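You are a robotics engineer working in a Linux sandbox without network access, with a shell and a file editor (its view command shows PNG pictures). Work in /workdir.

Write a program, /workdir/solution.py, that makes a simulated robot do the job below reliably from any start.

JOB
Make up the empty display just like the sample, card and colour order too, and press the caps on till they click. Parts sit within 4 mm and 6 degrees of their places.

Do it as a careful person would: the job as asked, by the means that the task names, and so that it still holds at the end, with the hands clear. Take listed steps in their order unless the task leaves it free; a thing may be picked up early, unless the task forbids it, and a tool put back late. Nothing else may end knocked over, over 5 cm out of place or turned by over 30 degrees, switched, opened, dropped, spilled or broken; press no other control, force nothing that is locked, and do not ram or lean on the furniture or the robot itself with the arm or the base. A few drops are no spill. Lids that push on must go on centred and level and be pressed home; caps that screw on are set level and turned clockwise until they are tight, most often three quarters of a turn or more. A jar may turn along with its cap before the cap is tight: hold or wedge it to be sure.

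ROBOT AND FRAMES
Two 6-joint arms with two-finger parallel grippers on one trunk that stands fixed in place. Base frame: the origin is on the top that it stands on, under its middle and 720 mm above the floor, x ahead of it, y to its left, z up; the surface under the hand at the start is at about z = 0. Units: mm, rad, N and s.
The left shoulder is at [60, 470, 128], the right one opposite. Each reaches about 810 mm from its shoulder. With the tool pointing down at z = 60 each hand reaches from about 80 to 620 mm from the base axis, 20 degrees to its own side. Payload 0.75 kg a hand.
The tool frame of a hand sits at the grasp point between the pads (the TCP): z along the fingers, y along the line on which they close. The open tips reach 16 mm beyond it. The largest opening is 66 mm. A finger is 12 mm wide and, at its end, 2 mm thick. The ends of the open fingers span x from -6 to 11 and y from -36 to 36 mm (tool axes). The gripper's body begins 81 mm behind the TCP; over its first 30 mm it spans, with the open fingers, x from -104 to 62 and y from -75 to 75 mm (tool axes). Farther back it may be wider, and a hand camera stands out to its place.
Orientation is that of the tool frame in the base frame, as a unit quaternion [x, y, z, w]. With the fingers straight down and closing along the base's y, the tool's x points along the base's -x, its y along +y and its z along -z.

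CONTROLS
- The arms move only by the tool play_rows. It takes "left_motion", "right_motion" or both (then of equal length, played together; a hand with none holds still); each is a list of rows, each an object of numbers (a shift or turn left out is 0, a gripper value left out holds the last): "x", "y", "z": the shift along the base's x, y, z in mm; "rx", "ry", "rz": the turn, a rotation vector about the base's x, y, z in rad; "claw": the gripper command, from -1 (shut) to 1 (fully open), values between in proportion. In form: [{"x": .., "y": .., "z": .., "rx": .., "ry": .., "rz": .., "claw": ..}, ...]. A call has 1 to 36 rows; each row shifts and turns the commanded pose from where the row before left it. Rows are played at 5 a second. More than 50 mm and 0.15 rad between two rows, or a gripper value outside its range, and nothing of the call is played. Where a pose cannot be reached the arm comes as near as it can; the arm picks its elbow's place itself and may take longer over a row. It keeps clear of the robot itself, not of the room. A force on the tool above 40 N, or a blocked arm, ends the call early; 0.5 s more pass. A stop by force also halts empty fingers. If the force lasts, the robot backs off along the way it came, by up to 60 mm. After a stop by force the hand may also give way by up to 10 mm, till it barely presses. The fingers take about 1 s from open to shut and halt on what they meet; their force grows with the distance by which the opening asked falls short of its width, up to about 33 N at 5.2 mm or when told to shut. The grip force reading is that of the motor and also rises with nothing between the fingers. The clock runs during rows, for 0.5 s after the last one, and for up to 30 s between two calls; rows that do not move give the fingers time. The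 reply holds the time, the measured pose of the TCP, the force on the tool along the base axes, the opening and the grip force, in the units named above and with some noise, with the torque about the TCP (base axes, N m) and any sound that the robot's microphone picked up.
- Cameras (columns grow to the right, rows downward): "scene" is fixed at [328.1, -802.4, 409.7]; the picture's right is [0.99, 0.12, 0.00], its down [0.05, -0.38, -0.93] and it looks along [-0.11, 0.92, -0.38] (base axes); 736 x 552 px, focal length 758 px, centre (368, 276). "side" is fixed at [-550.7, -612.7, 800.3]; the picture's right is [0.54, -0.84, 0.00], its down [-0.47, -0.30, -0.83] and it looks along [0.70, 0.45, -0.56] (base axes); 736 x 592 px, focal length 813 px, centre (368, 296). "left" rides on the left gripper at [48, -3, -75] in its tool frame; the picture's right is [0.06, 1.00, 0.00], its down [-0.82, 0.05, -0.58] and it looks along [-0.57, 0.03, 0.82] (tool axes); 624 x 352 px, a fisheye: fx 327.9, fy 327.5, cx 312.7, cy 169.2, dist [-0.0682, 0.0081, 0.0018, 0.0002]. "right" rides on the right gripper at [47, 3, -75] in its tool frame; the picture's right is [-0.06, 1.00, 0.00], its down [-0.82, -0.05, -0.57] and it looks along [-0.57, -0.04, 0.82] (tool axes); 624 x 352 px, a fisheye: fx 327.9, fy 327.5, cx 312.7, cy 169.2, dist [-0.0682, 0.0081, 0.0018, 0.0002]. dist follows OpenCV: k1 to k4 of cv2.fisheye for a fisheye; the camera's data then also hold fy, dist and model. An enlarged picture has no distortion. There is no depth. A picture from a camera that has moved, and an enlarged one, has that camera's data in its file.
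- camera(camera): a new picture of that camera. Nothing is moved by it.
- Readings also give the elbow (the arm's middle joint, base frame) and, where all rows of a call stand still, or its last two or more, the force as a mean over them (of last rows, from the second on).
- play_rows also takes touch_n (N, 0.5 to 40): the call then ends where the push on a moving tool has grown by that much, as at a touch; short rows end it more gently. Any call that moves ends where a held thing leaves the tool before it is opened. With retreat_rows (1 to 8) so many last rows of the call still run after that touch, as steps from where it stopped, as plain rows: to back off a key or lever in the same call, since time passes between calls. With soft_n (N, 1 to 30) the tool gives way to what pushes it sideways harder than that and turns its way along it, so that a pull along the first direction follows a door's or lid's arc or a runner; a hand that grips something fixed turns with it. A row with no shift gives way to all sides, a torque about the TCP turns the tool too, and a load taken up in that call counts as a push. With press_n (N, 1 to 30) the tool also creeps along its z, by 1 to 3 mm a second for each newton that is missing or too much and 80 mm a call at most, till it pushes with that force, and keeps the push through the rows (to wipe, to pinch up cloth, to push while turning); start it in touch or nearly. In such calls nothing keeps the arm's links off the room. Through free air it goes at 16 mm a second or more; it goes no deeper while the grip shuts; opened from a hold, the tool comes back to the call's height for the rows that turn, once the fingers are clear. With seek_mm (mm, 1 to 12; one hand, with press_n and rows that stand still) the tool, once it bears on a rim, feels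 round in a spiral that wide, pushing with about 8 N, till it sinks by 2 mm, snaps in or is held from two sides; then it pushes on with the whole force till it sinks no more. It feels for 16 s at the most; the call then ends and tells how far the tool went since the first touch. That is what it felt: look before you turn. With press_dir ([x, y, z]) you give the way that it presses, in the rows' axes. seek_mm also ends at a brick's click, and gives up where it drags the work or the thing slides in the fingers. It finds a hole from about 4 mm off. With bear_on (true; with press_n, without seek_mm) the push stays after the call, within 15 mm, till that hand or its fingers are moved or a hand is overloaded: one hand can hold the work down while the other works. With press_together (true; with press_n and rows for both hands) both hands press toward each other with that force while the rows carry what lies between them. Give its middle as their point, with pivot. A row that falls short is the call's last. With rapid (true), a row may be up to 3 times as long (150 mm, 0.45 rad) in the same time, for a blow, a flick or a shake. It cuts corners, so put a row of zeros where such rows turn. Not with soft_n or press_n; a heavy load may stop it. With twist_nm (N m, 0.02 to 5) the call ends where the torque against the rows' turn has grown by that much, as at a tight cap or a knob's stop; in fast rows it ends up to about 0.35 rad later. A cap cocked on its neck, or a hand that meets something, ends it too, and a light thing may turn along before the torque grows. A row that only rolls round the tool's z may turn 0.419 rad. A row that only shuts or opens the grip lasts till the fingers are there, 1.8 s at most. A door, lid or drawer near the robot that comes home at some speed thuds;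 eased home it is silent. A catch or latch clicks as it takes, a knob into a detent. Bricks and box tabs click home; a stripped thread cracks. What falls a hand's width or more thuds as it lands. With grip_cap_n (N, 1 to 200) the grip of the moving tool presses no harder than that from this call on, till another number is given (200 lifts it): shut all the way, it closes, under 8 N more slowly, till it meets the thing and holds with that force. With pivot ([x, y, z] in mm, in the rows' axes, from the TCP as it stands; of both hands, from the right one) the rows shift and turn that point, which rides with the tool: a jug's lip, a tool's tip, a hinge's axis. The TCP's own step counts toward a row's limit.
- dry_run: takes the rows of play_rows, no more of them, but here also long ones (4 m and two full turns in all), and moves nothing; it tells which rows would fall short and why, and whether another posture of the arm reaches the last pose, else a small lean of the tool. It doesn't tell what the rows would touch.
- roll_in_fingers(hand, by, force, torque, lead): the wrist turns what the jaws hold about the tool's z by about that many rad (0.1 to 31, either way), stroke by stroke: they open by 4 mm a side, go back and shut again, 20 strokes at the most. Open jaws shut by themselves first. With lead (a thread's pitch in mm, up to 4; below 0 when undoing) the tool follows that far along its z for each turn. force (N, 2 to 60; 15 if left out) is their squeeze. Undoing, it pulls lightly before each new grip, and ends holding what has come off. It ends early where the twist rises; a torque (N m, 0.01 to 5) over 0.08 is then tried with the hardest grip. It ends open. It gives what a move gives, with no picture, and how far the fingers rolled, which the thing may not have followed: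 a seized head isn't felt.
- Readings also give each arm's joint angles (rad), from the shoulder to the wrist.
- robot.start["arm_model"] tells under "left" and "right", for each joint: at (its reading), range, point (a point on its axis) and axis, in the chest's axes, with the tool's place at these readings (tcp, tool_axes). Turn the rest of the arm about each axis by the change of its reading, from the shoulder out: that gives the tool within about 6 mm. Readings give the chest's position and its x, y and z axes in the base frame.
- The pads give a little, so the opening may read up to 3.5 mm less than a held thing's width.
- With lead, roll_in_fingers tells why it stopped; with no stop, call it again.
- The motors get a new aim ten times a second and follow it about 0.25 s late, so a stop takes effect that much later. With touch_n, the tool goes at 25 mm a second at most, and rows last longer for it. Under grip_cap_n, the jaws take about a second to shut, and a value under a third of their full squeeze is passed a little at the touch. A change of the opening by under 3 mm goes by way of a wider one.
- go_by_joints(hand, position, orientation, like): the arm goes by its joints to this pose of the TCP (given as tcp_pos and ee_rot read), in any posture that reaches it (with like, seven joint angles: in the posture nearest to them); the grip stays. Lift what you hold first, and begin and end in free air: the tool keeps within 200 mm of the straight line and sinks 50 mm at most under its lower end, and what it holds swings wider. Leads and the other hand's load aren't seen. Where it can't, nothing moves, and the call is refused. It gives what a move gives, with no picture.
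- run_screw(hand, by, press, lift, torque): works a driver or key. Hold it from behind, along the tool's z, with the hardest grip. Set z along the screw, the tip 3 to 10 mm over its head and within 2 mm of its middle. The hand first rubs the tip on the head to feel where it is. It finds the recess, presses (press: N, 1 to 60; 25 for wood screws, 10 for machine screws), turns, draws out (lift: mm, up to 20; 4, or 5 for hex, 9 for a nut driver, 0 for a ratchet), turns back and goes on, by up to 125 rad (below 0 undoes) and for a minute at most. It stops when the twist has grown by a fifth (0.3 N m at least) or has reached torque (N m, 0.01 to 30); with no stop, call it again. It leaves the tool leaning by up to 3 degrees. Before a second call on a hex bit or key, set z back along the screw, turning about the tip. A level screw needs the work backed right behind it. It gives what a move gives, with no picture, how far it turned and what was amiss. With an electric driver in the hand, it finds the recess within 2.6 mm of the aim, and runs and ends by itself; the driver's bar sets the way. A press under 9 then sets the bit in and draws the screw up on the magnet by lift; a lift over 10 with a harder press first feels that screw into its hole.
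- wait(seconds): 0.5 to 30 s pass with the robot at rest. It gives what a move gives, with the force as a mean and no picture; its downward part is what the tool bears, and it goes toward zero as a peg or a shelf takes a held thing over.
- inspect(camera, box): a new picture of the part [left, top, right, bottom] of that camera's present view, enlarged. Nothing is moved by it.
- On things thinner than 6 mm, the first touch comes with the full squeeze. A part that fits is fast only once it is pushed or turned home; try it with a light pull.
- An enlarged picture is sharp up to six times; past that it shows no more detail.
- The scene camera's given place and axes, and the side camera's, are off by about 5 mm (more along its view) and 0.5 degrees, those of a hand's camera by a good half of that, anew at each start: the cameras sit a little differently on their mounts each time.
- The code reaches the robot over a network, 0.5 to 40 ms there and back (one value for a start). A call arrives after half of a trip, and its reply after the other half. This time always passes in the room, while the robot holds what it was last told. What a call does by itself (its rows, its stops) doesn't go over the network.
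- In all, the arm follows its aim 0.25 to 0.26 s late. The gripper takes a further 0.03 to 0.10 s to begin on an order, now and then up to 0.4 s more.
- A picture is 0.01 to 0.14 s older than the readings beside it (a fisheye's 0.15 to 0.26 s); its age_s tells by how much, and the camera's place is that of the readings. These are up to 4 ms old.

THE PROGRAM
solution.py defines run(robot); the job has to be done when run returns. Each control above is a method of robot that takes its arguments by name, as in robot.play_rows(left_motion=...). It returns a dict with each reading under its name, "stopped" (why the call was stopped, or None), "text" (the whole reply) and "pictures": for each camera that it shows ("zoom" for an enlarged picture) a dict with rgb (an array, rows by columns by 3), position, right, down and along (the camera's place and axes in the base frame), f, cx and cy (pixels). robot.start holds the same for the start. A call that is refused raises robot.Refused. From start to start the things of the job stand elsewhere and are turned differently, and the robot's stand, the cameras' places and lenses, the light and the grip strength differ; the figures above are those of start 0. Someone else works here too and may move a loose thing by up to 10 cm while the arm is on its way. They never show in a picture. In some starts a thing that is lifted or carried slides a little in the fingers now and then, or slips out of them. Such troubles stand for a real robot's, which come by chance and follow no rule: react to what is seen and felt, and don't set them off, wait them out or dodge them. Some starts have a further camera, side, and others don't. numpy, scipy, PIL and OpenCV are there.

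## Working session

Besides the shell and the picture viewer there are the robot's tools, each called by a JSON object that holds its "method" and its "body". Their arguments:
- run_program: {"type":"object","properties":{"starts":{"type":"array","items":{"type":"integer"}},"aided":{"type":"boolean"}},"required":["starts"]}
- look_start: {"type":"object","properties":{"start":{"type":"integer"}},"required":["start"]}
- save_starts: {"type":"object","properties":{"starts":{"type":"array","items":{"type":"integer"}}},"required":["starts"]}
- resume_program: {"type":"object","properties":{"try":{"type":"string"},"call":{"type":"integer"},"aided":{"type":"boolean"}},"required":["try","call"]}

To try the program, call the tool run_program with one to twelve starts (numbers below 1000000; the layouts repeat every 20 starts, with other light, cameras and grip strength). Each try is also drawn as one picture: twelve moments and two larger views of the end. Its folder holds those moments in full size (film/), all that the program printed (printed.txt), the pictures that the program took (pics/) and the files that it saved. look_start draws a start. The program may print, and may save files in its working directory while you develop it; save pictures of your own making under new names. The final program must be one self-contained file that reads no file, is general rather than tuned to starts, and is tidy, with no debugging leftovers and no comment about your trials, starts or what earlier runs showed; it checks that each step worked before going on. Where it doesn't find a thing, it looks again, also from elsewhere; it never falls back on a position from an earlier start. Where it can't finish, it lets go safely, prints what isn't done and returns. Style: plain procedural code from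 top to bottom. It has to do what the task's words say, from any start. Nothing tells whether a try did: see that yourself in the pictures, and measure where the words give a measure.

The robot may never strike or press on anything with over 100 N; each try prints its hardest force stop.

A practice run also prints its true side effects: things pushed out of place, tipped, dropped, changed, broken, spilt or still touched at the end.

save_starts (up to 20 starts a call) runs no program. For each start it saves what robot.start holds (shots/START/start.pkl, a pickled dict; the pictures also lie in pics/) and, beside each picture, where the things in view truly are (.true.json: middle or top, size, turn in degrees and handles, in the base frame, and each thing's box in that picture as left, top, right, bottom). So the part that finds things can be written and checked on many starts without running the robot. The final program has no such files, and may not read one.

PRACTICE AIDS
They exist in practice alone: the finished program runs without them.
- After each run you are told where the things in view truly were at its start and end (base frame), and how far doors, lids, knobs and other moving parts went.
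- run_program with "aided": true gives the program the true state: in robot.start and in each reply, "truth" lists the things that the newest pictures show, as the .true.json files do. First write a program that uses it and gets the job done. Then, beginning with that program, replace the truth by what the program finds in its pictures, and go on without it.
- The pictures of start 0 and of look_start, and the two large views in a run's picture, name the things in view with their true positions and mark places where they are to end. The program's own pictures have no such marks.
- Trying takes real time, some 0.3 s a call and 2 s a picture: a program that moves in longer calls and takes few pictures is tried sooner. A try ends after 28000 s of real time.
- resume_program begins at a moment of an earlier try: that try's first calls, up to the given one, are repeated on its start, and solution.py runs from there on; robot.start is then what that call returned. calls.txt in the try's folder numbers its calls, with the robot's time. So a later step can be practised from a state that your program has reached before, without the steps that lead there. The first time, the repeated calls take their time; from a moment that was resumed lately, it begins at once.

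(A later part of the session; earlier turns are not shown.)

```bash
cd /workdir && cat src/c_vision.py src/d_find.py
```

```text
# ---------------------------------------------------------------- fitting shapes to pictures

WIDE = (80, 0, 544, 352)
# Against a background as pale as this, a thing's tint says nothing.
PALE = 150


def camera_pose(picture):
    axes = np.array([picture['right'], picture['down'], picture['along']], float).T
    return pose(Rotation.from_matrix(axes).as_matrix(), picture['position'])


def make_view(hand, picture):
    """A hand camera's picture with the calibrated camera pose and the grippers that may show in it."""
    q = fused(hand, arms[hand]['q'], camera_pose(picture) @ inv(arms[hand]['stated mount']))
    return dict(hand=hand, q=q, C=true_camera(hand, q), img=picture['rgb'].astype(np.float32), gradients={}, f=picture['f'],
                centre=np.array([picture['cx'], picture['cy']]), opening=arms[hand]['opening'], robot=rest_of_robot(hand))


def project(view, Y):
    return Y[..., :2] / np.maximum(Y[..., 2:], 1e-3) * view['f'] + view['centre']


def sample(img, uv):
    grid = (uv - .5).astype(np.float32).reshape(len(uv), -1, 2)
    return cv2.remap(img, grid, None, cv2.INTER_LINEAR, borderMode=cv2.BORDER_REPLICATE).reshape(uv.shape[:-1] + (3,))


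def in_sight(view, X, skip=None, margin=1.5, through_tubes=True):
    """Which points lie in the picture, hidden neither by the camera's own fingers nor by a thing."""
    eye, mount = view['C'][:3, 3], arms[view['hand']]['mount']
    Y = apply(inv(view['C']), X)
    uv = project(view, Y)
    seen = (Y[:, 2] > 10) & np.all((uv > 5) & (uv < np.array(view['img'].shape[1::-1]) - 5), 1)
    for side in (-1, 1):
        seen[seen] = ~blocked(mount[:3, 3], apply(mount, Y[seen]), finger_hull(side, view['opening']), margin)
    rays = unit(X - eye)
    for thing in things.values():
        to_foot = thing['T'][:3, 3] - eye
        near = seen & (to_foot @ to_foot - (rays @ to_foot) ** 2 < SIZES[thing['kind']] ** 2)
        if thing['name'] != skip and near.any():
            back = inv(thing['T'])
            for shape in solids(thing):
                if not (shape['clear'] and through_tubes):
                    seen[near] &= ~blocked(apply(back, eye), apply(back, X[near]), shape['hull'], margin / 2)
    return seen


def past_robot(view, X):
    """Which points neither the trunk nor the other arm hides."""
    (centres, radii), eye = view['robot'], view['C'][:3, 3]
    rays = X - eye
    reach = ((centres - eye) @ rays.T / np.sum(rays ** 2, 1)).clip(0, 1)
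    return np.all(np.linalg.norm(eye + reach[..., None] * rays - centres[:, None], axis=2) > radii[:, None], 0)


def edges(view, thing, T, gap_px):
    """The visible edge samples of a thing at the pose T, in its own frame."""
    eye = apply(inv(T), view['C'][:3, 3])
    gap = max(.8, gap_px * np.linalg.norm(eye - [0, 0, 25]) / view['f'])
    parts = [outline(shape, eye, gap) for shape in thing['shapes']]
    E, owner = np.vstack(parts), np.repeat(np.arange(len(parts)), [len(part) for part in parts])
    seen = in_sight(view, apply(T, E[:, :3]), thing['name']) & past_robot(view, apply(T, E[:, :3]))
    for k, shape in enumerate(thing['shapes']):
        if k and 'hull' in shape:
            seen &= (owner == k) | ~blocked(eye, E[:, :3], shape['hull'], .5)
    foreshortening = np.linalg.norm(np.cross(E[:, 3:6], unit(E[:, :3] - eye)), axis=1)
    return E[np.diff(np.round(np.cumsum(seen * foreshortening)), prepend=0) > 0]


def in_picture(view, T, E):
    """Places, inward normals and tangents of edge samples in the picture."""
    M = inv(view['C']) @ T
    Y = apply(M, E[:, :3])
    uv = project(view, Y)
    tangent = unit(project(view, Y + .05 * E[:, 3:6] @ M[:3, :3].T) - uv)
    normal = tangent[:, ::-1] * [1, -1]
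    inward = project(view, Y + .05 * E[:, 6:9] @ M[:3, :3].T) - uv
    return uv, normal * np.where(np.sum(inward * normal, 1) < 0, -1, 1)[:, None], tangent


def picture_motion(view, T, E, frame):
    """How edge samples move in the picture with a small twist about the frame: samples x 2 x 6."""
    X = apply(inv(frame) @ T, E[:, :3])
    M = inv(view['C']) @ frame
    Y = apply(M, X)
    G = view['f'] / Y[:, 2, None, None] * (M[:2, :3] - (Y[:, :2] / Y[:, 2:])[:, :, None] * M[2, :3])
    return np.concatenate([G, np.cross(X[:, None], G)], -1)


def nearest_edges(view, T, E, reach):
    """For each sample the best edge point along its normal, the normal and a weight."""
    uv, normal, tangent = in_picture(view, T, E)
    steps = np.arange(-reach - 1.5, reach + 1.6, .5)
    strip = uv[:, None, None] + steps[:, None, None] * normal[:, None, None] + np.array([-1.5, 0, 1.5])[:, None] * tangent[:, None, None]
    colours = sample(view['img'], strip).mean(2)
    change, steps = colours[:, 4:] - colours[:, :-4], steps[2:-2]
    size = np.linalg.norm(change, axis=2)
    right_way = (np.einsum('nsc,nc->ns', change, E[:, 9:]) > -.03 * size) | (colours[:, :-4].min(2) > PALE)
    peak = (size[:, 1:-1] >= size[:, :-2]) & (size[:, 1:-1] > size[:, 2:]) & right_way[:, 1:-1]
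    score = peak * np.sqrt(size[:, 1:-1]) * np.exp(-.5 * (steps[1:-1] / reach) ** 2)
    k = score.argmax(1) + 1
    a, b, c = (size[np.arange(len(E)), k + d] for d in (-1, 0, 1))
    offset = steps[k] + .25 * np.clip((a - c) / (a - 2 * b + c - 1e-6), -1, 1)
    return uv + offset[:, None] * normal, normal, np.clip((b - 6) / 30, 0, 1) * (score.max(1) > 0)


def gradients(view, step):
    """The picture's colour gradients on a grid of this step, and where it is pale on either side."""
    if step not in view['gradients']:
        small = cv2.GaussianBlur(cv2.resize(view['img'], None, fx=1 / step, fy=1 / step, interpolation=cv2.INTER_AREA), (0, 0), .9)
        both = np.array([cv2.Sobel(small, cv2.CV_32F, *d).transpose(2, 0, 1) / 4 for d in ((1, 0), (0, 1))], np.float16)
        pale = cv2.erode(small.min(2), np.ones((3, 3))) > .8 * PALE
        view['gradients'][step] = np.pad(both, ((0, 0), (0, 0), (17, 17), (17, 17))), np.pad(pale, 17)
    return view['gradients'][step]


def edge_maps(view, T, E, step):
    """Around each sample, on a grid of 33 x 33 steps, how much the picture looks like its edge."""
    uv, normal, _ = in_picture(view, T, E)
    both, pale = (np.array([image[..., v + 1:v + 34, u + 1:u + 34].T for u, v in (uv / step).astype(int)]) for image in gradients(view, step))
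    patches = both.astype(np.float32)
    across = np.einsum('nuvcd,nd->ncuv', patches, normal.astype(np.float32))
    power = np.sum(across ** 2, 1)
    aligned = (power / (np.einsum('nuvcd,nuvcd->nuv', patches, patches) + 1e-3)) ** 2
    right_way = np.einsum('ncuv,nc->nuv', across, E[:, 9:].astype(np.float32)) >= 0
    return (right_way | pale) * aligned ** 2 * power / (power + 40)


def rough_fit(thing, views, T, frame, spread):
    """The pose near T at which the outline meets the most edges, by a random search."""
    maps, motions = [], []
    for view in views:
        E = edges(view, thing, T, 8)
        E = E[::len(E) * len(views) // 200 + 1]
        if len(E) > 3:
            motion = picture_motion(view, T, E, frame) * spread
            step = 1.5 ** max(0, round(np.log(np.sqrt(np.mean(np.sum(motion ** 2, 2))) / 6) / np.log(1.5)))
            maps.append(edge_maps(view, T, E, step))
            motions.append(motion / step)
    if not maps:
        return T
    maps, motions = np.concatenate(maps), np.concatenate(motions).astype(np.float32)
    random = np.random.default_rng(0)
    guesses = np.zeros((1, 6))
    for width, count in ((1.2, 3000), (.4, 900), (.15, 500), (.06, 300)):
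        guesses = np.r_[guesses, guesses[np.arange(count) % len(guesses)] + width * random.normal(size=(count, 6))]
        u, v = ((motions[:, k] @ guesses.T.astype(np.float32) + 16.5).clip(0, 32).astype(np.int32) for k in (0, 1))
        score = maps.take(u * 33 + v + np.arange(len(maps))[:, None] * 33 ** 2).mean(0) - .003 * np.sum(guesses ** 2, 1)
        guesses = guesses[np.argsort(-score)[:30]]
    return frame @ twist(guesses[0] * spread) @ inv(frame) @ T


def fit(thing, views, spread, frame=None, start=None):
    """Fit a thing's pose to its edges; spread tells how far it may be shifted and turned about the frame.

    Gives the pose, the share of edge samples that were found, their count and the pose's information matrix.
    """
    start = thing['T'] if start is None else start
    frame, spread = start if frame is None else frame, np.array(spread, float)
    T = rough_fit(thing, views, rough_fit(thing, views, start, frame, spread), frame, spread / 4)
    for reach in (5, 3, 2):
        seen = [(view, E, *nearest_edges(view, T, E, reach)) for view in views for E in [edges(view, thing, T, 4)] if len(E)]
        if not seen:
            return dict(T=start, share=0., count=0, information=np.zeros((6, 6)))
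        weight = np.concatenate([s[4] for s in seen])
        for scale in reach * np.array([.6, .35, .25, .2]):
            miss = np.concatenate([np.sum((in_picture(view, T, E)[0] - found) * normal, 1) for view, E, found, normal, _ in seen])
            J = np.concatenate([np.einsum('ni,nij->nj', normal, picture_motion(view, T, E, frame)) for view, E, _, normal, _ in seen])
            w = weight / (1 + (miss / scale) ** 2) ** 2 / (3 * scale) ** 2
            information = J.T @ (J * w[:, None])
            pull = J.T @ (w * miss) + untwist(inv(frame) @ T @ inv(start) @ frame) / spread ** 2
            T = frame @ twist(-np.linalg.solve(information + np.diag(spread ** -2), pull)) @ inv(frame) @ T
    ribbed = thing.get('kind') == 'cap'
    return dict(T=T, share=np.mean((abs(miss) < 1 + .7 * ribbed) & (weight > .1)), count=len(miss), information=information)


# ---------------------------------------------------------------- finding things on the table

CELL = 3.


def colour_terms(rgb):
    """Lightness, warmth and greenness, as logarithms."""
    return np.log(rgb + 12.) @ np.array([[1 / 3, 1, -.5], [1 / 3, 0, 1], [1 / 3, -1, -.5]], np.float32)


def table_colour(view):
    if 'table' not in view:
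        x, y = np.meshgrid(np.arange(60, 560, 8.), np.arange(-480, 480, 8.))
        X = np.c_[x.ravel(), y.ravel(), 0 * x.ravel()]
        X = X[in_sight(view, X, margin=6)]
        uv = project(view, apply(inv(view['C']), X)) if len(X) > 50 else np.mgrid[10:600:20, 10:300:20].reshape(2, -1).T
        view['table'] = np.median(colour_terms(sample(view['img'], uv)), 0)
    return view['table']


def colours_at(views, X, skip=None):
    """The colours of points against the table's, as the median of the views that show them; nan where none does."""
    colours = np.full((len(views), len(X), 3), np.inf, np.float32)
    for row, view in zip(colours, views):
        seen = in_sight(view, X, skip, 4)
        if seen.any():
            uv = project(view, apply(inv(view['C']), X[seen]))
            uv = np.pad(uv, ((0, -len(uv) % 100), (0, 0))).reshape(-1, 100, 2)
            row[seen] = colour_terms(sample(view['img'], uv).reshape(-1, 3)[:seen.sum()]) - table_colour(view)
    count = np.isfinite(colours[:, :, 0]).sum(0)
    colours.sort(0)
    middle = (colours[(count - 1) // 2, np.arange(len(X))] + colours[count // 2, np.arange(len(X))]) / 2
    return np.where(count[:, None] > 0, middle, np.nan)


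def top_view(views, z, area, skip=None):
    X = np.moveaxis(np.mgrid[area[0]:area[1]:CELL, area[2]:area[3]:CELL, z:z + 1], 0, -1)[:, :, 0].astype(float)
    return X, colours_at(views, X.reshape(-1, 3), skip).reshape(X.shape)


TABLE = (-10, 730, -540, 480)
# For each thing: the height of its top, its length and width there, and the turns that look different.
FOOTPRINTS = {'block': (34, 200, 85, 2 * np.pi), 'sample': (34, 200, 85, 2 * np.pi), 'cone rack': (28, 90, 90, np.pi / 2),
              'tube rack': (30, 95, 95, np.pi / 2), 'holder': (24, 140, 44, np.pi), 'cap': (14, 24, 24, .1)}
COLOURS = {'brown': (.3, .7, 0), 'pink': (.7, .25, -.5), 'white': (1., 0, 0), 'green': (.3, -.25, .55)}


def likeness(colours, look):
    """From 0 to 1, how much these colours are what is looked for."""
    light, warm, green = np.moveaxis(np.nan_to_num(colours), -1, 0)
    if look in ('tube rack', 'white'):
        light = light - cv2.medianBlur((light * 80 + 100).clip(0, 255).astype(np.uint8), 61) / 80 + 1.25
        score = np.minimum(light / .45, 2 - np.maximum(abs(warm), abs(green)) / .16)
    elif look == 'pink':
        score = -green / .2 - .4
    elif look == 'green':
        score = green / .2 - .4
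    else:
        score = np.minimum(warm / .2 - .5, 2 - abs(green) / .14)
    return score.clip(0, 1).astype(np.float32)


def edge_strength(colours, direction):
    """From 0 to 1, how clearly a top view changes along this direction."""
    gx, gy = (np.nan_to_num(np.gradient(colours, axis=k)) for k in (0, 1))
    along, across = (np.sum((gx * a + gy * b) ** 2, -1) for a, b in (direction, (direction[1], -direction[0])))
    return (along / (along + 4 * across + .002)).astype(np.float32)


def likely_places(kind, look, views, area, skip=None):
    """The poses at which a patch of the right colour and size lies on the table, best first."""
    z, length, width, period = FOOTPRINTS[kind]
    X, colours = top_view(views, z, area, skip)
    like = likeness(colours, look)
    half = int((np.hypot(length, width) / 2 + 14) / CELL)
    grid = np.moveaxis(np.mgrid[-half:half + 1, -half:half + 1], 0, -1) * CELL
    yaws, scores = np.arange(0, min(period, np.pi), np.pi / 24), []
    for yaw in yaws:
        axes = turn('z', yaw)[:2, :2]
        off = abs(grid @ axes) - [length / 2, width / 2]
        inside, around = off.max(-1) < 0, abs(off.max(-1) - 8.5) < 5.5
        terms = [(like, inside / inside.sum() - around / around.sum())]
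        for k in (0, 1) if kind == 'tube rack' else ():
            side = (abs(off[..., k]) < CELL) & (off[..., 1 - k] < 0)
            terms.append((edge_strength(colours, axes[:, k]), side / side.sum()))
        scores.append(sum(cv2.filter2D(image, -1, kernel, borderType=cv2.BORDER_CONSTANT) for image, kernel in terms))
    scores, places = np.array(scores), []
    if 'sample' in things:
        scores[:, apply(inv(things['sample']['T']), X)[..., 1] > 60] = 0
    for _ in range(3):
        k, i, j = np.unravel_index(scores.argmax(), scores.shape)
        if scores[k, i, j] > .2:
            places += [flat(*X[i, j, :2], yaws[k] + flip) for flip in np.arange(0, period, np.pi)]
        scores[:, np.linalg.norm(X - X[i, j], axis=-1) < width] = 0
    return places


def best_views(views, T, skip=None):
    """The few views that show the surroundings of a place best."""
    around = apply(T, [(x, y, 35) for x in (-40, 0, 40) for y in (-30, 0, 30)])
    return sorted(views, key=lambda view: -in_sight(view, around, skip).mean() / np.linalg.norm(view['C'][:3, 3] - T[:3, 3]))[:5]


def find(name, kind, views, area=TABLE, spread=(6, 6, .5, .003, .003, .06), look=None):
    """Search the views for a thing that stands on the table; gives the best fit or None."""
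    card = [box(120, 2, 24, 151, ANY)] if kind == 'holder' else []
    probe, fits = dict(name=name, kind=kind, shapes=shapes_of(kind, look) + card), []
    for T in likely_places(kind, look or kind, views, area, name):
        near = best_views(views, T, name)
        fits.append(fit(probe, near, spread, start=rough_fit(probe, near, T, T, 2 * np.array(spread))))
    best = max(fits, key=lambda f: f['share'] * f['count'] / (f['count'] + 40), default=None)
    return best if best and best['share'] > .4 and best['count'] > 20 else None


def sighting(view, name, found):
    """A thing's pose against a camera, with the weights of that measurement."""
    M = inv(view['C']) @ found['T']
    across = np.zeros((6, 6))
    across[:3, :3] = across[3:, 3:] = M[:3, :3].T
    across[:3, 3:] = -M[:3, :3].T @ np.cross(np.eye(3), M[:3, 3])
    arm = across @ np.diag(np.repeat([.5, .002], 3) ** 2) @ across.T
    covariance = np.linalg.inv(2 * found['information'] + np.diag(np.repeat([50., .2], 3) ** -2)) + arm
    return dict(view=view, name=name, M=M, weights=np.linalg.cholesky(np.linalg.inv(covariance)).T)


def calibrate(sightings, views):
    """Find the joint offsets of both arms and the places of the things that explain the sightings."""
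    names = sorted({s['name'] for s in sightings})
    which = np.array([names.index(s['name']) for s in sightings])
    left = np.array([s['view']['hand'] == 'left' for s in sightings])[:, None, None]
    q, back, weights = (np.array(a) for a in zip(*[(s['view']['q'], inv(s['M']), s['weights']) for s in sightings]))
    spread = np.tile(np.repeat([.04, 1.5, 1., .003], [6, 3, 3, 3]), 2)

    def misses(x):
        C = np.where(left, true_camera('left', q, x[:15]), true_camera('right', q, x[15:30]))
        miss = np.einsum('nij,nj->ni', weights, untwist(back @ inv(C) @ flat(*x[30:].reshape(-1, 3)[which].T)))
        return np.r_[(miss / (1 + np.sum(miss ** 2, 1, keepdims=True) / 12) ** .33).ravel(), x[:30] / spread]

    places = [np.r_[things[n]['T'][:2, 3], yaw_of(things[n]['T'])] for n in names]
    x = np.concatenate([arms[hand]['errors'] for hand in HANDS] + places)
    x = least_squares(misses, x, x_scale=np.r_[spread, np.tile([10, 10, .05], len(names))], max_nfev=60).x
    arms['left']['errors'], arms['right']['errors'] = x[:15], x[15:30]
    for name, place in zip(names, x[30:].reshape(-1, 3)):
        place_thing(name, flat(*place))
    fitting = np.linalg.norm(misses(x)[:-30].reshape(-1, 6), axis=1) < 3
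    for view in views:
        view['C'] = true_camera(view['hand'], view['q'])
        view['trusted'] = any(ok and s['view'] is view for s, ok in zip(sightings, fitting))
    log('calibrated', [int(v['trusted']) for v in views], len(sightings), fitting.sum()) #DEV


def first_calibration(views):
    """Calibrate roughly on the empty block, which each picture is searched for by itself."""
    found = [(view, find('block', 'block', [view], spread=(8, 8, 12, .04, .04, .06))) for view in views]
    found = [(view, f) for view, f in found if f and f['share'] > .6 and f['count'] > 70]
    if len(found) < 2:
        return False
    marks = np.array([apply(f['T'], [[100, 0, 0], [-100, 0, 0]]).ravel() for _, f in found])
    agree = np.linalg.norm(marks[:, None] - marks, axis=2) < 130
    best = np.argmax(agree @ [f['share'] for _, f in found])
    add_thing('block', 'block', found[best][1]['T'])
    calibrate([sighting(view, 'block', f) for (view, f), ok in zip(found, agree[best]) if ok], views)
    return True


def finer_calibration(views, spread):
    sightings = []
    for view in views:
        for name in FOOTPRINTS:
            if name in things:
                found = fit(things[name], [view], spread)
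                if found['share'] > .55 and found['count'] > 40:
                    sightings.append(sighting(view, name, found))
    if sightings:
        calibrate(sightings, views)
```

```bash
cd /workdir && cat src/e_room.py src/f_move.py
```

```text
# ---------------------------------------------------------------- keeping clear

GRIP_POINT = np.array([2.5, 0, 8])
LEAST_GAP = 1.5
# Balls (x, y, z, radius) that cover a finger, from its inner face outwards, and the gripper's body.
FINGER_BALLS = np.array([(2.5 + side * width, r, z, r) for z, width, r in
                         ((15, 3.5, 1.8), (9, 5, 2.5), (2, 7, 4), (-7, 9, 6), (-19, 12, 8.5), (-34, 17, 11), (-52, 16, 13))
                         for side in (-1, 0, 1)])
BODY_BALLS = np.array([(0, y, -86, 22) for y in (-56, -28, 0, 28, 56)] + [(48, 0, -88, 22), (28, 0, -105, 25), (-45, 0, -112, 27)]
                      + [(-88, y, -111, 30) for y in (-22, 22)] + [(0, 0, z, 42) for z in (-125, -165, -205)], float)
FIXTURES = [rod((0, 110), 62, None)] + [rod((0, 150), 105, None, shoulder(h)[:2]) for h in HANDS]
TRUNK_BALLS = np.array([(0, 0, 25, 55), (0, 0, 80, 42)] + [(-.33 * z, 0, 100 + z, 28) for z in range(0, 650, 25)])


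def distance(shape, X):
    """Signed distance of points from a solid."""
    if shape['form'] == 'box':
        d = abs(X - shape['mid']) - shape['half']
    else:
        (z0, z1), off = shape['z'][[0, -1]], X[..., :2] - shape['at']
        d = np.stack([np.hypot(off[..., 0], off[..., 1]) - max(shape['r']), abs(X[..., 2] - (z0 + z1) / 2) - (z1 - z0) / 2], -1)
    return np.linalg.norm(d.clip(min=0), axis=-1) + d.max(-1).clip(max=0)


def thing_balls(thing):
    """Balls that cover a part, in its own frame."""
    if thing['kind'] == 'card':
        return np.array([(x, 0, z, 3) for x in np.linspace(-58, 58, 7) for z in np.linspace(2, 143, 7)])
    (z0, z1), r = thing['shapes'][0]['z'][[0, -1]], max(thing['shapes'][0]['r'])
    return np.array([(0, 0, z, r) for z in np.linspace(z0 + r * .6, z1 - r * .6, 6)])


def tool_balls(tool, opening, load=None):
    """Centres and radii of the balls that cover a gripper and its load, a (thing, pose in the tool) pair."""
    finger = FINGER_BALLS + [0, opening / 2, 0, 0]
    balls = [finger, finger * [1, -1, 1, 1], BODY_BALLS + [0, 0, 0, 5]]
    if load:
        cover = thing_balls(load[0])
        balls.append(np.c_[apply(load[1], cover[:, :3]), cover[:, 3]])
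    balls = np.vstack(balls)
    return apply(tool, balls[:, :3]), balls[:, 3]


def arm_balls(hand, q, opening, load=None):
    """The same for an arm from its elbow on."""
    elbow, wrist, tool = links(hand, q + arms[hand]['errors'][:6])
    centres, radii = tool_balls(tool, opening, load)
    along = np.linspace(0, 1, 7)[:, None]
    forearm = elbow[..., None, :3, 3] * (1 - along) + wrist[..., None, :3, 3] * along
    return np.concatenate([centres, forearm], -2) + arms[hand]['errors'][6:9], np.r_[radii, np.full(len(along), 50.)]


def present_balls(hand):
    return arm_balls(hand, arms[hand]['q'], arms[hand]['opening'])


def rest_of_robot(hand):
    """The balls that cover the trunk and the other arm."""
    centres, radii = present_balls(other(hand))
    return np.r_[centres, TRUNK_BALLS[:, :3]], np.r_[radii, TRUNK_BALLS[:, 3]]


def load_of(hand):
    name = arms[hand]['load']
    return (things[name], arms[hand]['hold']) if name else None


def balls_apart(these, those):
    """The least gap between two sets of balls; the first may come in many postures."""
    (X, radii), (Y, others) = these, those
    squares = np.sum(X ** 2, -1)[..., None] - 2 * X @ Y.T + np.sum(Y ** 2, -1)
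    return np.min(np.sqrt(abs(squares)) - radii[:, None] - others, (-1, -2))


def clearance(hand, q, opening, load=None, skip=(), other_arm=True, table_weight=1):
    """For each posture the least distance to the table, the wall behind the sample, the robot and the things."""
    X, radii = arm_balls(hand, q, opening, load)
    gap = (X[..., 2] - radii - LEAST_GAP) * table_weight + radii + LEAST_GAP
    for shape in FIXTURES:
        gap = np.minimum(gap, distance(shape, X))
    if 'sample' in things:
        behind = apply(inv(things['sample']['T']), X)[..., 1]
        gap = np.minimum(gap, 80 - behind)
    for name, thing in things.items():
        if name not in skip and name != arms[hand]['load'] and (other_arm or thing['on'] != other(hand)):
            near = np.sum((X - thing['T'][:3, 3]) ** 2, -1) < (SIZES[thing['kind']] + 90) ** 2
            for shape in solids(thing) if near.any() else ():
                gap[near] = np.minimum(gap[near], distance(shape, apply(inv(thing['T']), X[near])))
    robot = rest_of_robot(hand) if other_arm else (TRUNK_BALLS[:, :3], TRUNK_BALLS[:, 3])
    return np.minimum(np.min(gap - radii, -1), balls_apart((X, radii), robot))


def strain(q):
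    """A cost that grows as a posture nears a joint's end, full stretch or a straight wrist."""
    room = np.minimum(np.minimum(q - JOINT_LOW, JOINT_HIGH - q).min(-1), np.minimum(q[..., 2] - .37, q[..., 4] - .25))
    return np.where(room < .05, np.inf, (.45 - room).clip(min=0) ** 2 * 12)


def between(a, b, count):
    return a + np.linspace(0, 1, count)[:, None] * (b - a)


def route(hand, goal):
    """Postures through which the arm gets to the goal in free air, raised and folded no more than needed; or None."""
    opening, load = arms[hand]['opening'], load_of(hand)
    ends = np.array([arms[hand]['q'], goal])
    end_gaps, end_places = clearance(hand, ends, opening, load), links(hand, ends)[2][:, :3, 3]

    def shortfall(a, b):
        q = between(a, b, int(abs(b - a) @ [25, 25, 20, 8, 10, 5]) + 3)
        away = np.linalg.norm(links(hand, q)[2][:, None, :3, 3] - end_places, axis=2)
        wanted = np.min(end_gaps - 2 + .25 * away, 1).clip(max=30)
        return max(0, np.max((wanted - clearance(hand, q, opening, load)) / wanted.clip(min=4)))

    def ways_out(end):
        raised = joints_for(hand, shift(z=np.arange(60., 0, -10)) @ true_tool(hand, end))
        found = []
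        for detour, first in enumerate([end] + [q for q in raised if q[2] > .35 and abs(q - end).max() < .7][:1]):
            so_far = shortfall(end, first)
            for lift, fold in [(0, 0)] + [(lift, fold) for lift in (.08, .17, .3, .45, .6) for fold in (0, .25, .6)]:
                q = np.clip(first + [0, -lift - fold * .7, fold, 0, lift - fold * .3, 0], JOINT_LOW + .04, JOINT_HIGH - .04)
                found.append((max(so_far, shortfall(first, q)), lift + fold * .6 + detour * .15, first, q))
        return found

    best, firsts, lasts = (.5, None), ways_out(ends[0]), ways_out(goal)
    for a, b in sorted(((a, b) for a in firsts for b in lasts), key=lambda pair: 30 * max(pair[0][0], pair[1][0]) + pair[0][1] + pair[1][1]):
        if max(a[0], b[0]) < best[0]:
            best = min(best, (max(a[0], b[0], shortfall(a[3], b[3])), [a[2], a[3], b[3], b[2], goal]), key=lambda option: option[0])
    return best[1]
# ---------------------------------------------------------------- moving

# A joint comes to rest short of its aim: by its sag, and by its friction band against the way it moved.
FRICTION_BAND = np.array([.0025, .019, .003, .0015, .002, .0015])
LEAST_MOVE = np.array([.0005, .002, .002, .002, .002, .002])
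SHOULDER = np.array([0, 1., 0, 0, 0, 0])
# Postures of the right arm; those of the left are their mirror images.
PARK = (-.15, -.5, 1.7, 0, 1.85, -.15)
WALL_VIEW = (.45, -.6, 1.95, 0, .95, 0)
SURVEY = ((1.34, -.07, 1.45, -.72, 1.59, -1.83), (1.36, .42, .72, -.84, 1.82, -1.93), (1.04, .03, 1.13, -.32, 1.57, -2.51),
          (1.16, .25, .93, .22, 1.53, 2.69), (.16, -.07, 1.36, .8, 1.98, 1.54), (.04, -.44, 1.84, .79, 1.33, 2.02),
          (.06, -.81, 1.93, .71, 1.53, 2.24))
SURVEY_OFFSETS = ((0, 0, 0, 0, 0, 0), (-.12, -.1, 0, 0, .15, 0), (0, -.18, .1, .15, .1, -.15))


def read_tool(reply, hand):
    return pose(Rotation.from_quat(reply[hand + '_ee_rot']).as_matrix(), reply[hand + '_tcp_pos'])


def note(reply):
    """Take in the readings and the sounds of a reply."""
    heard = ' '.join(line for line in reply['text'].splitlines() if line.startswith('heard'))
    for hand, arm in arms.items():
        read = mirrored(hand, np.delete(reply[hand + '_joint angles'], 2))
        arm.update(q=fused(hand, read, read_tool(reply, hand)), opening=reply[hand + '_opening'])
        if arm['load']:
            part = things[arm['load']]
            part['T'] = true_tool(hand) @ arm['hold']
            part['clicked'] |= part['kind'] == 'cap' and ('snap' in heard or 'click' in heard)
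    return reply


def grip_holds(hand, part):
    width = GRIPS[part['kind']]['width']
    return max(.4, width - 5) < arms[hand]['opening'] < width + 2


def play(hand, aims, opening=None, **options):
    """Play rows that lead the commanded posture through these aims."""
    arm = arms[hand]
    for first in range(0, len(aims), 36):
        T = links(hand, np.array([arm['aim'], *aims[first:first + 36]]))[2]
        steps = np.c_[np.diff(T[:, :3, 3], axis=0), untwist(T[1:] @ inv(T[:-1]))[:, 3:]]
        rows = [dict(zip(('x', 'y', 'z', 'rx', 'ry', 'rz'), step.tolist())) for step in steps]
        if opening is not None:
            rows[0]['claw'] = float(np.clip(opening / 33 - 1, -1, 1))
        reply = note(job['robot'].play_rows(**{hand + '_motion': rows}, **options))
        arm['aim'] = np.array(aims[first:first + 36][-1])
        if reply['stopped'] or 'out of reach' in reply['text']:
            arm['aim known'] = False
        if reply['stopped']:
            arm['aim'] = arm['q'] + arm['sag']
        if arm['load'] and not grip_holds(hand, things[arm['load']]):
            part = things.pop(arm['load'])
            arm['load'] = part['on'] = None
            raise Trouble(f"the {part['name']} has slipped out of the fingers")
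        if reply['stopped']:
            raise Trouble(f"the {hand} arm was stopped: {reply['stopped']}")


def in_rows(hand, postures, step):
    """Aims along straight joint moves through the postures, at most step mm apart and eased at both ends."""
    q = np.vstack([between(a, b, 60) for a, b in zip([arms[hand]['aim'], *postures], postures)])
    T = links(hand, q)[2]
    change = untwist(inv(T[:-1]) @ T[1:])
    way = np.r_[0, np.cumsum(np.maximum(np.linalg.norm(change[:, :3], axis=1), np.linalg.norm(change[:, 3:], axis=1) * 300) + 1e-9)]
    pace = np.ones(int(way[-1] / step) + 2)
    pace[[0, -1]] = .5
    return np.array([np.interp(np.cumsum(pace) / pace.sum() * way[-1], way, joint) for joint in q.T]).T


def learn_friction(hand, before, gain):
    """Correct sag and band by how far the joints came to rest from where they were expected."""
    arm = arms[hand]
    middle = arm['aim'] - arm['sag']
    expected = np.clip(before, middle - arm['band'], middle + arm['band'])
    surprise, way = gain * (expected - arm['q']), np.sign(expected[1] - before[1])
    arm['sag'] = arm['sag'] + surprise
    if way == -arm['way'] and gain < 1:
        wider = np.clip(arm['band'][1] + way * surprise[1] / 2, .01, .03) - arm['band'][1]
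        arm['band'][1] += wider
        arm['sag'][1] -= way * wider
    arm['way'] = way or arm['way']


def travel(hand, goal, opening=None, first=False):
    """Take the arm to a posture through free air; if it comes first, the other arm makes way."""
    arm = arms[hand]
    straight = arm_balls(hand, between(arm['q'], goal, 15), 66, load_of(hand))
    if first and not arms[other(hand)]['load'] and balls_apart(straight, present_balls(other(hand))).min() < 60:
        park(other(hand))
    postures = route(hand, goal)
    if postures is None:
        raise Trouble(f'there is no free way for the {hand} arm')
    aims = in_rows(hand, [q + arm['sag'] for q in postures], 28 if arm['load'] else 42)
    play(hand, [*aims, aims[-1]], opening)
    if not arm['aim known']:
        T = links(hand, arm['aim'])[2]
        with suppress(job['robot'].Refused):
            note(job['robot'].go_by_joints(hand=hand, position=T[:3, 3].tolist(), orientation=Rotation.from_matrix(T[:3, :3]).as_quat().tolist(),
                                           like=np.insert(mirrored(hand, arm['aim']), 2, 0).tolist()))
            arm['aim known'] = True
        return learn_friction(hand, arm['q'], 1)
    last = aims[-1] - aims[max(0, len(aims) - 4)]
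    learn_friction(hand, arm['q'] - np.sign(last) * (abs(last) > 2.5 * FRICTION_BAND), 1)


def nudge(hand, T, learn=True):
    """One short, straight move of the tool to T, with each joint aimed past its friction."""
    arm = arms[hand]
    before, goal = arm['q'], joints_for(hand, T)
    if abs(goal - before).max() > .6:
        raise Trouble(f'the {hand} wrist cannot follow this move')
    lead = arm['sag'] + np.sign(goal - before) * (abs(goal - before) > LEAST_MOVE) * arm['band']
    count = int(max(np.linalg.norm(T[:3, 3] - true_tool(hand)[:3, 3]) / 7, abs(goal - before).sum() / .12)) + 1
    aims = between(before, goal, count + 1)[1:] + lead
    lead_in = in_rows(hand, aims[:1], 30)
    play(hand, [*lead_in, *aims[1:], aims[-1]])
    if learn:
        learn_friction(hand, before, .55)


def glide(hand, T, step=22., learn=True):
    """Move the tool to T along a straight line, correcting after each step."""
    start = true_tool(hand)
    whole = untwist(inv(start) @ T)
    count = int(max(np.linalg.norm(whole[:3]), np.linalg.norm(whole[3:]) * 150) / step) + 1
    for k in range(1, count + 1):
        nudge(hand, start @ twist(whole * k / count), learn)


def settle(hand, T, point=GRIP_POINT, sideways=1., upright=1.5, slant=np.zeros(2)):
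    """Move to T and correct until this point of the tool is that near to an upright or slanting line through its place."""
    for _ in range(5):
        miss, angle = apply(true_tool(hand), point) - apply(T, point), np.linalg.norm(untwist(inv(T) @ true_tool(hand))[3:])
        if np.hypot(*miss[:2] - slant * miss[2]) < sideways and abs(miss[2]) < upright and angle < .012:
            break
        glide(hand, T)
    log('settle', hand, _, apply(true_tool(hand), point) - apply(T, point), untwist(true_tool(hand) @ inv(T))[3:] * 57.3) #DEV


def rise(hand, height, step=22., learn=True):
    """Go straight up, as far as the arm reaches."""
    tools = shift(z=np.linspace(height, 0, 10)) @ true_tool(hand)
    able = np.flatnonzero(joints_for(hand, tools)[:, 2] > .33)
    if len(able):
        glide(hand, tools[able[0]], step, learn)


def set_opening(hand, opening, rows=3, **options):
    play(hand, [arms[hand]['aim']] * rows, opening, **options)


def parked(hand):
    return abs(arms[hand]['q'] - mirrored(hand, PARK)).max() < .1


def park(hand):
    if not parked(hand):
        travel(hand, mirrored(hand, PARK))


# ---------------------------------------------------------------- looking

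# The line of sight that passes between the fingertips, as a frame in the tool.
SIGHT = shift(47.6, 0, -75.2) @ turn('y', -.52)


def look(hand, box=WIDE):
    return make_view(hand, job['robot'].inspect(camera=hand, box=[int(v) for v in box])['pictures']['zoom'])


def look_at(hand, point, width):
    """An enlarged picture that shows so much of the surroundings of a point."""
    Y, size = apply(inv(true_camera(hand)), point), np.array([624, 352])
    half = np.clip(165 * width / np.linalg.norm(Y), 45, 175)
    middle = np.clip(size / 2 + 320 * np.arccos(unit(Y)[2]) * unit(Y[:2]), half, size - half)
    return look(hand, [*middle - half, *middle + half])


def watch(hand, X, skip=None, along=None):
    """Put this hand's camera where it sees the points X well, if it can along one of some level directions.

    After each new survey it prefers another side.
    """
    arm, point = arms[hand], np.mean(X, 0)
    azimuth, elevation, away, roll = (a.ravel() for a in np.meshgrid(
        np.radians(np.arange(0, 360, 15.)), np.radians((25, 38, 50)), (300., 380., 470.), np.radians(np.arange(0, 360, 45.))))
    tools = pose(p=point) @ turn('z', azimuth) @ turn('y', 1.5 * np.pi - elevation) @ shift(z=-away) @ turn('z', roll) @ inv(SIGHT)
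    q = np.vstack([arm['q'], joints_for(hand, tools)])
    sights = true_tool(hand, q) @ SIGHT
    to_point = point - sights[:, :3, 3]
    cost = strain(q) + np.linalg.norm(to_point, axis=1) / 400 + .1 * abs(q - arm['q']).sum(1) + .25 * np.minimum(np.arange(len(q)), 1)
    cost[np.sum(unit(to_point) * sights[:, :3, 2], 1) < .985] = np.inf
    if along is not None:
        cost += np.sqrt(1 - np.max((unit(to_point[:, :2]) @ unit(np.array(along)[:, :2]).T) ** 2, 1))
    if job['surveys'] > 1:
        cost += .4 * unit(to_point) @ turn('z', 2.4 * job['surveys'])[:3, 0]
    order = np.argsort(cost)[:min(300, np.isfinite(cost).sum())]
    if len(order):
        order = order[(clearance(hand, q[order], 66) > 35)
                      & (balls_apart(arm_balls(hand, q[order], 66), present_balls(other(hand))) > 70)][:60]
    for k in order:
        view = dict(hand=hand, C=true_camera(hand, q[k]), img=np.empty((352, 624, 0)), f=330., centre=np.array([312., 170.]),
                    opening=66., robot=rest_of_robot(hand))
        cost[k] += 3 * np.mean(~(in_sight(view, X, skip, 3, through_tubes=False) & past_robot(view, X)))
    for k in order[np.argsort(cost[order])][:5]:
        if k and route(hand, q[k]):
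            log('watch', hand, cost[k], np.degrees([azimuth[k - 1], elevation[k - 1], roll[k - 1]]), away[k - 1]) #DEV
            return travel(hand, q[k], 66)
        if not k:
            return set_opening(hand, 66) if arm['opening'] < 60 else None
```

```bash
cd /workdir && cat src/g_survey.py src/h_plan.py
```

```text
# ---------------------------------------------------------------- the survey

# The hand camera's place and axes in the left tool; the right one is its mirror image.
CAMERA_PLACE = np.array([47.6, -2.8, -75.2])
CAMERA_AXES = np.array([[.0597, .9982, 0], [-.8175, .0489, -.5738], [-.5738, .0345, .8183]])
# Edges of a finger that its camera sees, from the inner face outwards, each with the direction into the finger.
FINGER_EDGES = (((8.75, 3.07, 13.9), (13.96, 13.87, -11.55), (-1, 0, 0)), ((4.96, -.02, 16.76), (0, -.08, 16.68), (0, 1, 0)),
                ((-2.23, .06, 15.05), (-13.12, 3.05, -15.4), (0, 1, 0)))


def start_arms(start):
    for hand in HANDS:
        T, mirror = read_tool(start, hand), np.array([1, SIDE[hand], 1])
        axes = (CAMERA_AXES * mirror * [[SIDE[hand]], [1], [1]]).T
        arms[hand] = {'stated mount': inv(T) @ camera_pose(start['pictures'][hand]),
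                      'mount': pose(Rotation.from_matrix(axes).as_matrix(), CAMERA_PLACE * mirror),
                      'errors': np.zeros(15), 'aim': joints(hand, T), 'aim known': False, 'sag': np.zeros(6),
                      'band': FRICTION_BAND.copy(), 'way': 1, 'load': None, 'hold': None}
    note(start)


def measure_mount(hand, view):
    """Find where the camera sits against the fingers, which the view shows against the wall."""
    shapes = []
    for side in (-1, 1):
        mirror, gap = np.array([1, side, 1]), np.array([0, view['opening'] / 2, 0])
        shapes += [dict(form='line', ends=(np.array(edge[:2]) + gap) * mirror, inward=edge[2] * mirror, tint=DARK) for edge in FINGER_EDGES]
    mount = arms[hand]['mount']
    found = max((fit(dict(name='fingers', shapes=shapes), [dict(view, opening=200.)], (2.5, 2.5, 3, .001, .001, .006), view['C'],
                     view['C'] @ shift(z=z) @ inv(mount)) for z in (0, -4, 4, -8, 8)), key=lambda found: found['share'])
    log('mount', hand, found['share'], untwist(inv(mount) @ inv(found['T']) @ view['C'])) #DEV
    SHOW(dict(view, opening=200.), dict(name='fingers', shapes=shapes), found['T']) #DEV
    if found['share'] > .6:
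        arms[hand]['mount'] = inv(found['T']) @ view['C']


def survey_views():
    """Pictures of the whole table from both hands; each survey takes them from somewhat other places."""
    views, offset = [], SURVEY_OFFSETS[job['surveys'] % len(SURVEY_OFFSETS)]
    for hand in sorted(HANDS, key=lambda h: -SIDE[h] * true_tool(h)[1, 3]):
        park(hand)
    for hand in HANDS:
        if not job['surveys']:
            travel(hand, mirrored(hand, WALL_VIEW), 66)
            measure_mount(hand, look(hand, (140, 60, 484, 290)))
        postures, load = mirrored(hand, np.add(SURVEY, offset)), load_of(hand)
        for posture in postures[clearance(hand, postures, 66, load) > (40 if load else 15)]:
            travel(hand, posture, None if load else 66)
            views.append(look(hand))
        park(hand)
    job['surveys'] += 1
    return views


def colour_order(colours):
    """The colour names, each used once, that suit these four measured colours best."""
    costs = np.linalg.norm((np.nan_to_num(colours)[:, None] - list(COLOURS.values())) * [.4, 1, 1.5], axis=2)
    return [list(COLOURS)[k] for k in linear_sum_assignment(costs)[1]]


def print_faces_front(views, T, name):
    """Whether the green heading of the card at T is on its -y face."""
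    greenness = []
    for side in (-1, 1):
        facing = [view for view in views if side * unit(apply(inv(T), view['C'][:3, 3]) - [0, 0, 125])[1] > .25]
        X = apply(T, [(x, 2 * side, z) for x in np.linspace(-45, 45, 10) for z in (108, 118, 128, 138)])
        green = colours_at(facing, X, name)[:, 2] if facing else np.array([np.nan])
        greenness.append(np.nanmedian(green) if np.isfinite(green).any() else .1)
    log('print', name, greenness) #DEV
    return greenness[0] > greenness[1]


def find_furniture(views):
    """Calibrate the arms and find the block, the sample, the racks and the card's holder; gives the names of those not found."""
    names = ('block', 'sample', 'cone rack', 'holder', 'tube rack')
    if 'block' in things or first_calibration(views):
        for least, spread in ((.55, (12, 12, 8, .03, .03, .04)), (.5, (4, 4, 3, .012, .012, .015)), (.45, (2, 2, 2, .008, .008, .01))):
            for name in names:
                found = name not in things and find(name, name, [view for view in views if view.get('trusted')] or views)
                if found: log('find', name, found['share'], found['count']) #DEV
                if found and found['share'] > least:
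                    add_thing(name, name, found['T'])
            if 'holder' in things and 'card' not in things:
                add_thing('card', 'card', things['holder']['T'] @ shift(z=6), on='holder')
            finer_calibration(views, spread)
    return [name for name in names if name not in things]


def survey():
    """Find everything and read the sample."""
    views = []
    for _ in SURVEY_OFFSETS:
        views += survey_views()
        missing = find_furniture(views)
        if not missing:
            break
    else:
        raise Trouble(f'the {missing[0]} was not found')
    card = things['card']
    card['T'] = fit(card, best_views(views, card['T'], 'card'), (1, 1, .5, .02, .005, .02))['T']
    if not print_faces_front(views, card['T'], 'card'):
        card['T'] = card['T'] @ turn('z', np.pi)
    sample_T = things['sample']['T']
    job['card turn'] = 0 if print_faces_front(views, sample_T @ shift(y=SLOT_Y, z=8), 'sample') else np.pi
    job['order'] = colour_order(colours_at(views, apply(sample_T, [(*at, 103) for at in HOLES]), 'sample'))
    for k, at in enumerate(RACK_PLACES):
        add_thing(f'tube {k + 1}', 'tube', things['tube rack']['T'] @ shift(*at, 5), on='tube rack')
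    X = apply(things['cone rack']['T'], [(*at, z) for at in RACK_PLACES for z in np.linspace(60, 85, 6)])
    cones = np.nanmedian(colours_at(best_views(views, things['cone rack']['T']), X).reshape(4, 6, 3), 1)
    log('cones', cones.tolist(), job['order']) #DEV
    for colour, at in zip(colour_order(cones), RACK_PLACES):
        add_thing(colour + ' cone', 'cone', things['cone rack']['T'] @ shift(*at, 6), 'cone rack', colour)
    for colour in COLOURS:
        found = find(colour + ' cap', 'cap', views, look=colour)
        log('find', colour, found and (found['share'], found['count'])) #DEV
        if found:
            add_thing(colour + ' cap', 'cap', found['T'], colour=colour)
    log('things', {n: t['T'][:3, 3].round(1).tolist() for n, t in things.items()}) #DEV


# ---------------------------------------------------------------- choosing grips

# For each kind of part: the height at which it is gripped, its width there, the squeeze, the leans of the tool in degrees,
# how far it is lifted to come free, how far above its seat it starts to go in, how much deeper the fit gets tight,
# and how far above its seat it is let go.
GRIPS = {'tube': dict(height=81, width=21.6, force=25, leans=range(-20, 61, 10), lift=45, entry=26, lead=2.5, release=2),
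         'cone': dict(height=79, width=11.6, force=6, leans=range(-20, 61, 10), lift=42, entry=90, lead=0, release=28),
         'cap': dict(height=12.5, width=26, force=30, leans=range(-50, 41, 10), lift=45, entry=13, lead=2, release=0),
         'card': dict(height=131, width=2, force=30, leans=range(-70, 71, 10), lift=40, entry=26, lead=0, release=2)}
HOVER = 45.
SPINS = turn('z', np.radians(np.arange(0, 360, 8.)))


def seat_of(part):
    base, place = part['seat']
    return things[base]['T'] @ place


def spins_of(part):
    return SPINS[:1] if part['kind'] == 'card' else SPINS


def holds_of(part):
    """The ways to hold a part: for each a cost and the part's pose in the tool."""
    grip, card = GRIPS[part['kind']], part['kind'] == 'card'
    lean, x, flip = (a.ravel() for a in np.meshgrid(np.radians(grip['leans']), (-46., -23, 0, 23, 46) if card else 0., (0, np.pi) if card else 0.))
    holds = shift(*GRIP_POINT) @ turn('y', -np.pi - lean) @ shift(-x, 0, -grip['height']) @ turn('z', flip)
    clear_of_palm = apply(holds, thing_balls(part)[:, :3])[..., 2].min(1) > -50
    return ((lean - .1) ** 2 + (x / 60) ** 2)[clear_of_palm], holds[clear_of_palm]


def pose_costs(hand, tools, rises, opening, skip):
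    """How awkward it is to pass straight up or down through these heights over each tool pose."""
    rises = np.array(rises, float)
    q = joints_for(hand, shift(z=rises)[:, None] @ tools.reshape(-1, 4, 4))
    cost = strain(q).max(0) + .25 * np.sin(q[0, :, 3]) ** 2
    cost[abs(q[-1] - q[0]).max(-1) > 1.2] = np.inf
    able = np.isfinite(cost)
    if able.any():
        gap = clearance(hand, q[:, able], opening, skip=skip, other_arm=False, table_weight=4)
        wanted = np.minimum(8 + .3 * (rises - rises[0]), 20)[:, None]
        cost[able] += np.where(gap.min(0) < LEAST_GAP, np.inf, np.max((1 - gap / wanted).clip(min=0) ** 2, 0) * 4)
    return cost.reshape(tools.shape[:-2])


def pick_costs(hand, part, holds, T):
    """For each hold the cost of the best way to pick the part up from T, and the tool's pose against the part then."""
    grasps = spins_of(part)[:, None] @ inv(holds)
    cost = pose_costs(hand, T @ grasps, (0, 22, HOVER), GRIPS[part['kind']]['width'] + 17, (part['name'],))
    return cost.min(0), grasps[cost.argmin(0), np.arange(len(holds))]


def seat_costs(hand, part, holds, spins):
    """For each turn of the part about its axis and each hold, the cost of bringing it to its seat."""
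    grip = GRIPS[part['kind']]
    return pose_costs(hand, seat_of(part) @ spins[:, None] @ inv(holds), (grip['release'], grip['entry'], grip['entry'] + 35),
                      grip['width'] + 10, (part['name'],) + part['seat'][:1] * (part['kind'] != 'tube'))


def put_costs(hand, part, holds):
    """For each hold the cost of the best way to bring the part to its seat, and the part's turn about its axis then."""
    cost = seat_costs(hand, part, holds, spins_of(part))
    return cost.min(0), spins_of(part)[cost.argmin(0)]


def plan_direct(part, T):
    """The cheapest (cost, hand, grasp) with which one hand takes a part from T to its seat."""
    costs, holds = holds_of(part)
    options = []
    for hand in HANDS:
        cost, grasps = pick_costs(hand, part, holds, T)
        able = np.isfinite(cost)
        if able.any():
            cost[able] += costs[able] + put_costs(hand, part, holds[able])[0]
        options.append((cost.min(), hand, grasps[cost.argmin()]))
    return min(options, key=lambda option: option[0])


def plan_hand_over(giver, card, hold):
    """The cheapest (cost, pose of the card, grasp) with which the other hand takes over the card to put it in its slot."""
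    costs, holds = holds_of(card)
    apart = np.min([balls_apart(tool_balls(shift(z=z) @ inv(holds), 19), tool_balls(inv(hold), 12)) for z in (-HOVER, 0, HOVER)], 0)
    costs = costs + put_costs(other(giver), card, holds)[0] + np.where(apart < 12, np.inf, 10 / apart.clip(min=1))
    places = flat(*(a.ravel() for a in np.meshgrid((200., 280, 360), (-100., 0, 100), np.radians(np.arange(0, 360, 30.)))), 135.)
    places = places[apply(inv(things['sample']['T']), places[:, :3, 3])[:, 1] < -130]
    giving, best = pose_costs(giver, places @ inv(hold), (0, HOVER), 12, ('card',)), np.argsort(costs)[:8]
    cost = giving[:, None] + costs[best] + pose_costs(other(giver), places[:, None] @ inv(holds[best]), (0, HOVER), 19, ('card',))
    place, k = np.unravel_index(cost.argmin(), cost.shape)
    return cost[place, k], places[place], inv(holds[best[k]])


def free_spots(part):
    """Places on the table with room round them, those between the arms first."""
    X = np.mgrid[140:480:20, -300:301:20, 15:16].reshape(3, -1).T.astype(float)
    room = np.min([distance(shape, apply(inv(thing['T']), X)) for thing in things.values() if thing is not part
                   for shape in solids(thing)] + [distance(shape, X) for shape in FIXTURES], 0)
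    order = np.argsort(np.hypot(X[:, 0] - 260, 1.5 * X[:, 1]) - 4 * room.clip(max=70))
    return shift(*X[order[room[order] > 30], :2].T)


def plan_set_down(hand, part, hold, anew=True):
    """The cheapest (cost, pose of the part) at which to stand a held part on the table, perhaps to be picked up anew."""
    options = [(np.inf, None)]
    for spot in free_spots(part)[:24:4]:
        cost, grasps = pick_costs(hand, part, hold[None], spot)
        if np.isfinite(cost[0]):
            options.append((cost[0] + (plan_direct(part, spot)[0] if anew else 0), spot @ grasps[0] @ hold))
    return min(options, key=lambda option: option[0])


def plan_pick(part):
    """The hand and the grasp with which to pick a part up; where one hand cannot do it all, it will pass the part on."""
    options = [plan_direct(part, part['T'])]
    if options[0][0] > 4 and part['kind'] != 'cone':
        costs, holds = holds_of(part)
        for hand in HANDS:
            cost, grasps = pick_costs(hand, part, holds, part['T'])
            best = np.argsort(cost + costs)[:40 if part['kind'] == 'card' else 2]
            for k in best[np.isfinite(cost[best])]:
                onward = (plan_hand_over if part['kind'] == 'card' else plan_set_down)(hand, part, holds[k])[0]
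                options.append((cost[k] + costs[k] + onward + 2, hand, grasps[k]))
    cost, hand, grasp = min(options, key=lambda option: option[0])
    log('PLAN', part['name'], options[0][0], cost, hand, np.degrees(np.arcsin(grasp[2, 0])), grasp[:3, 3]) #DEV
    if not np.isfinite(cost):
        raise Trouble(f"no hand can take the {part['name']} to its place")
    return hand, grasp
```

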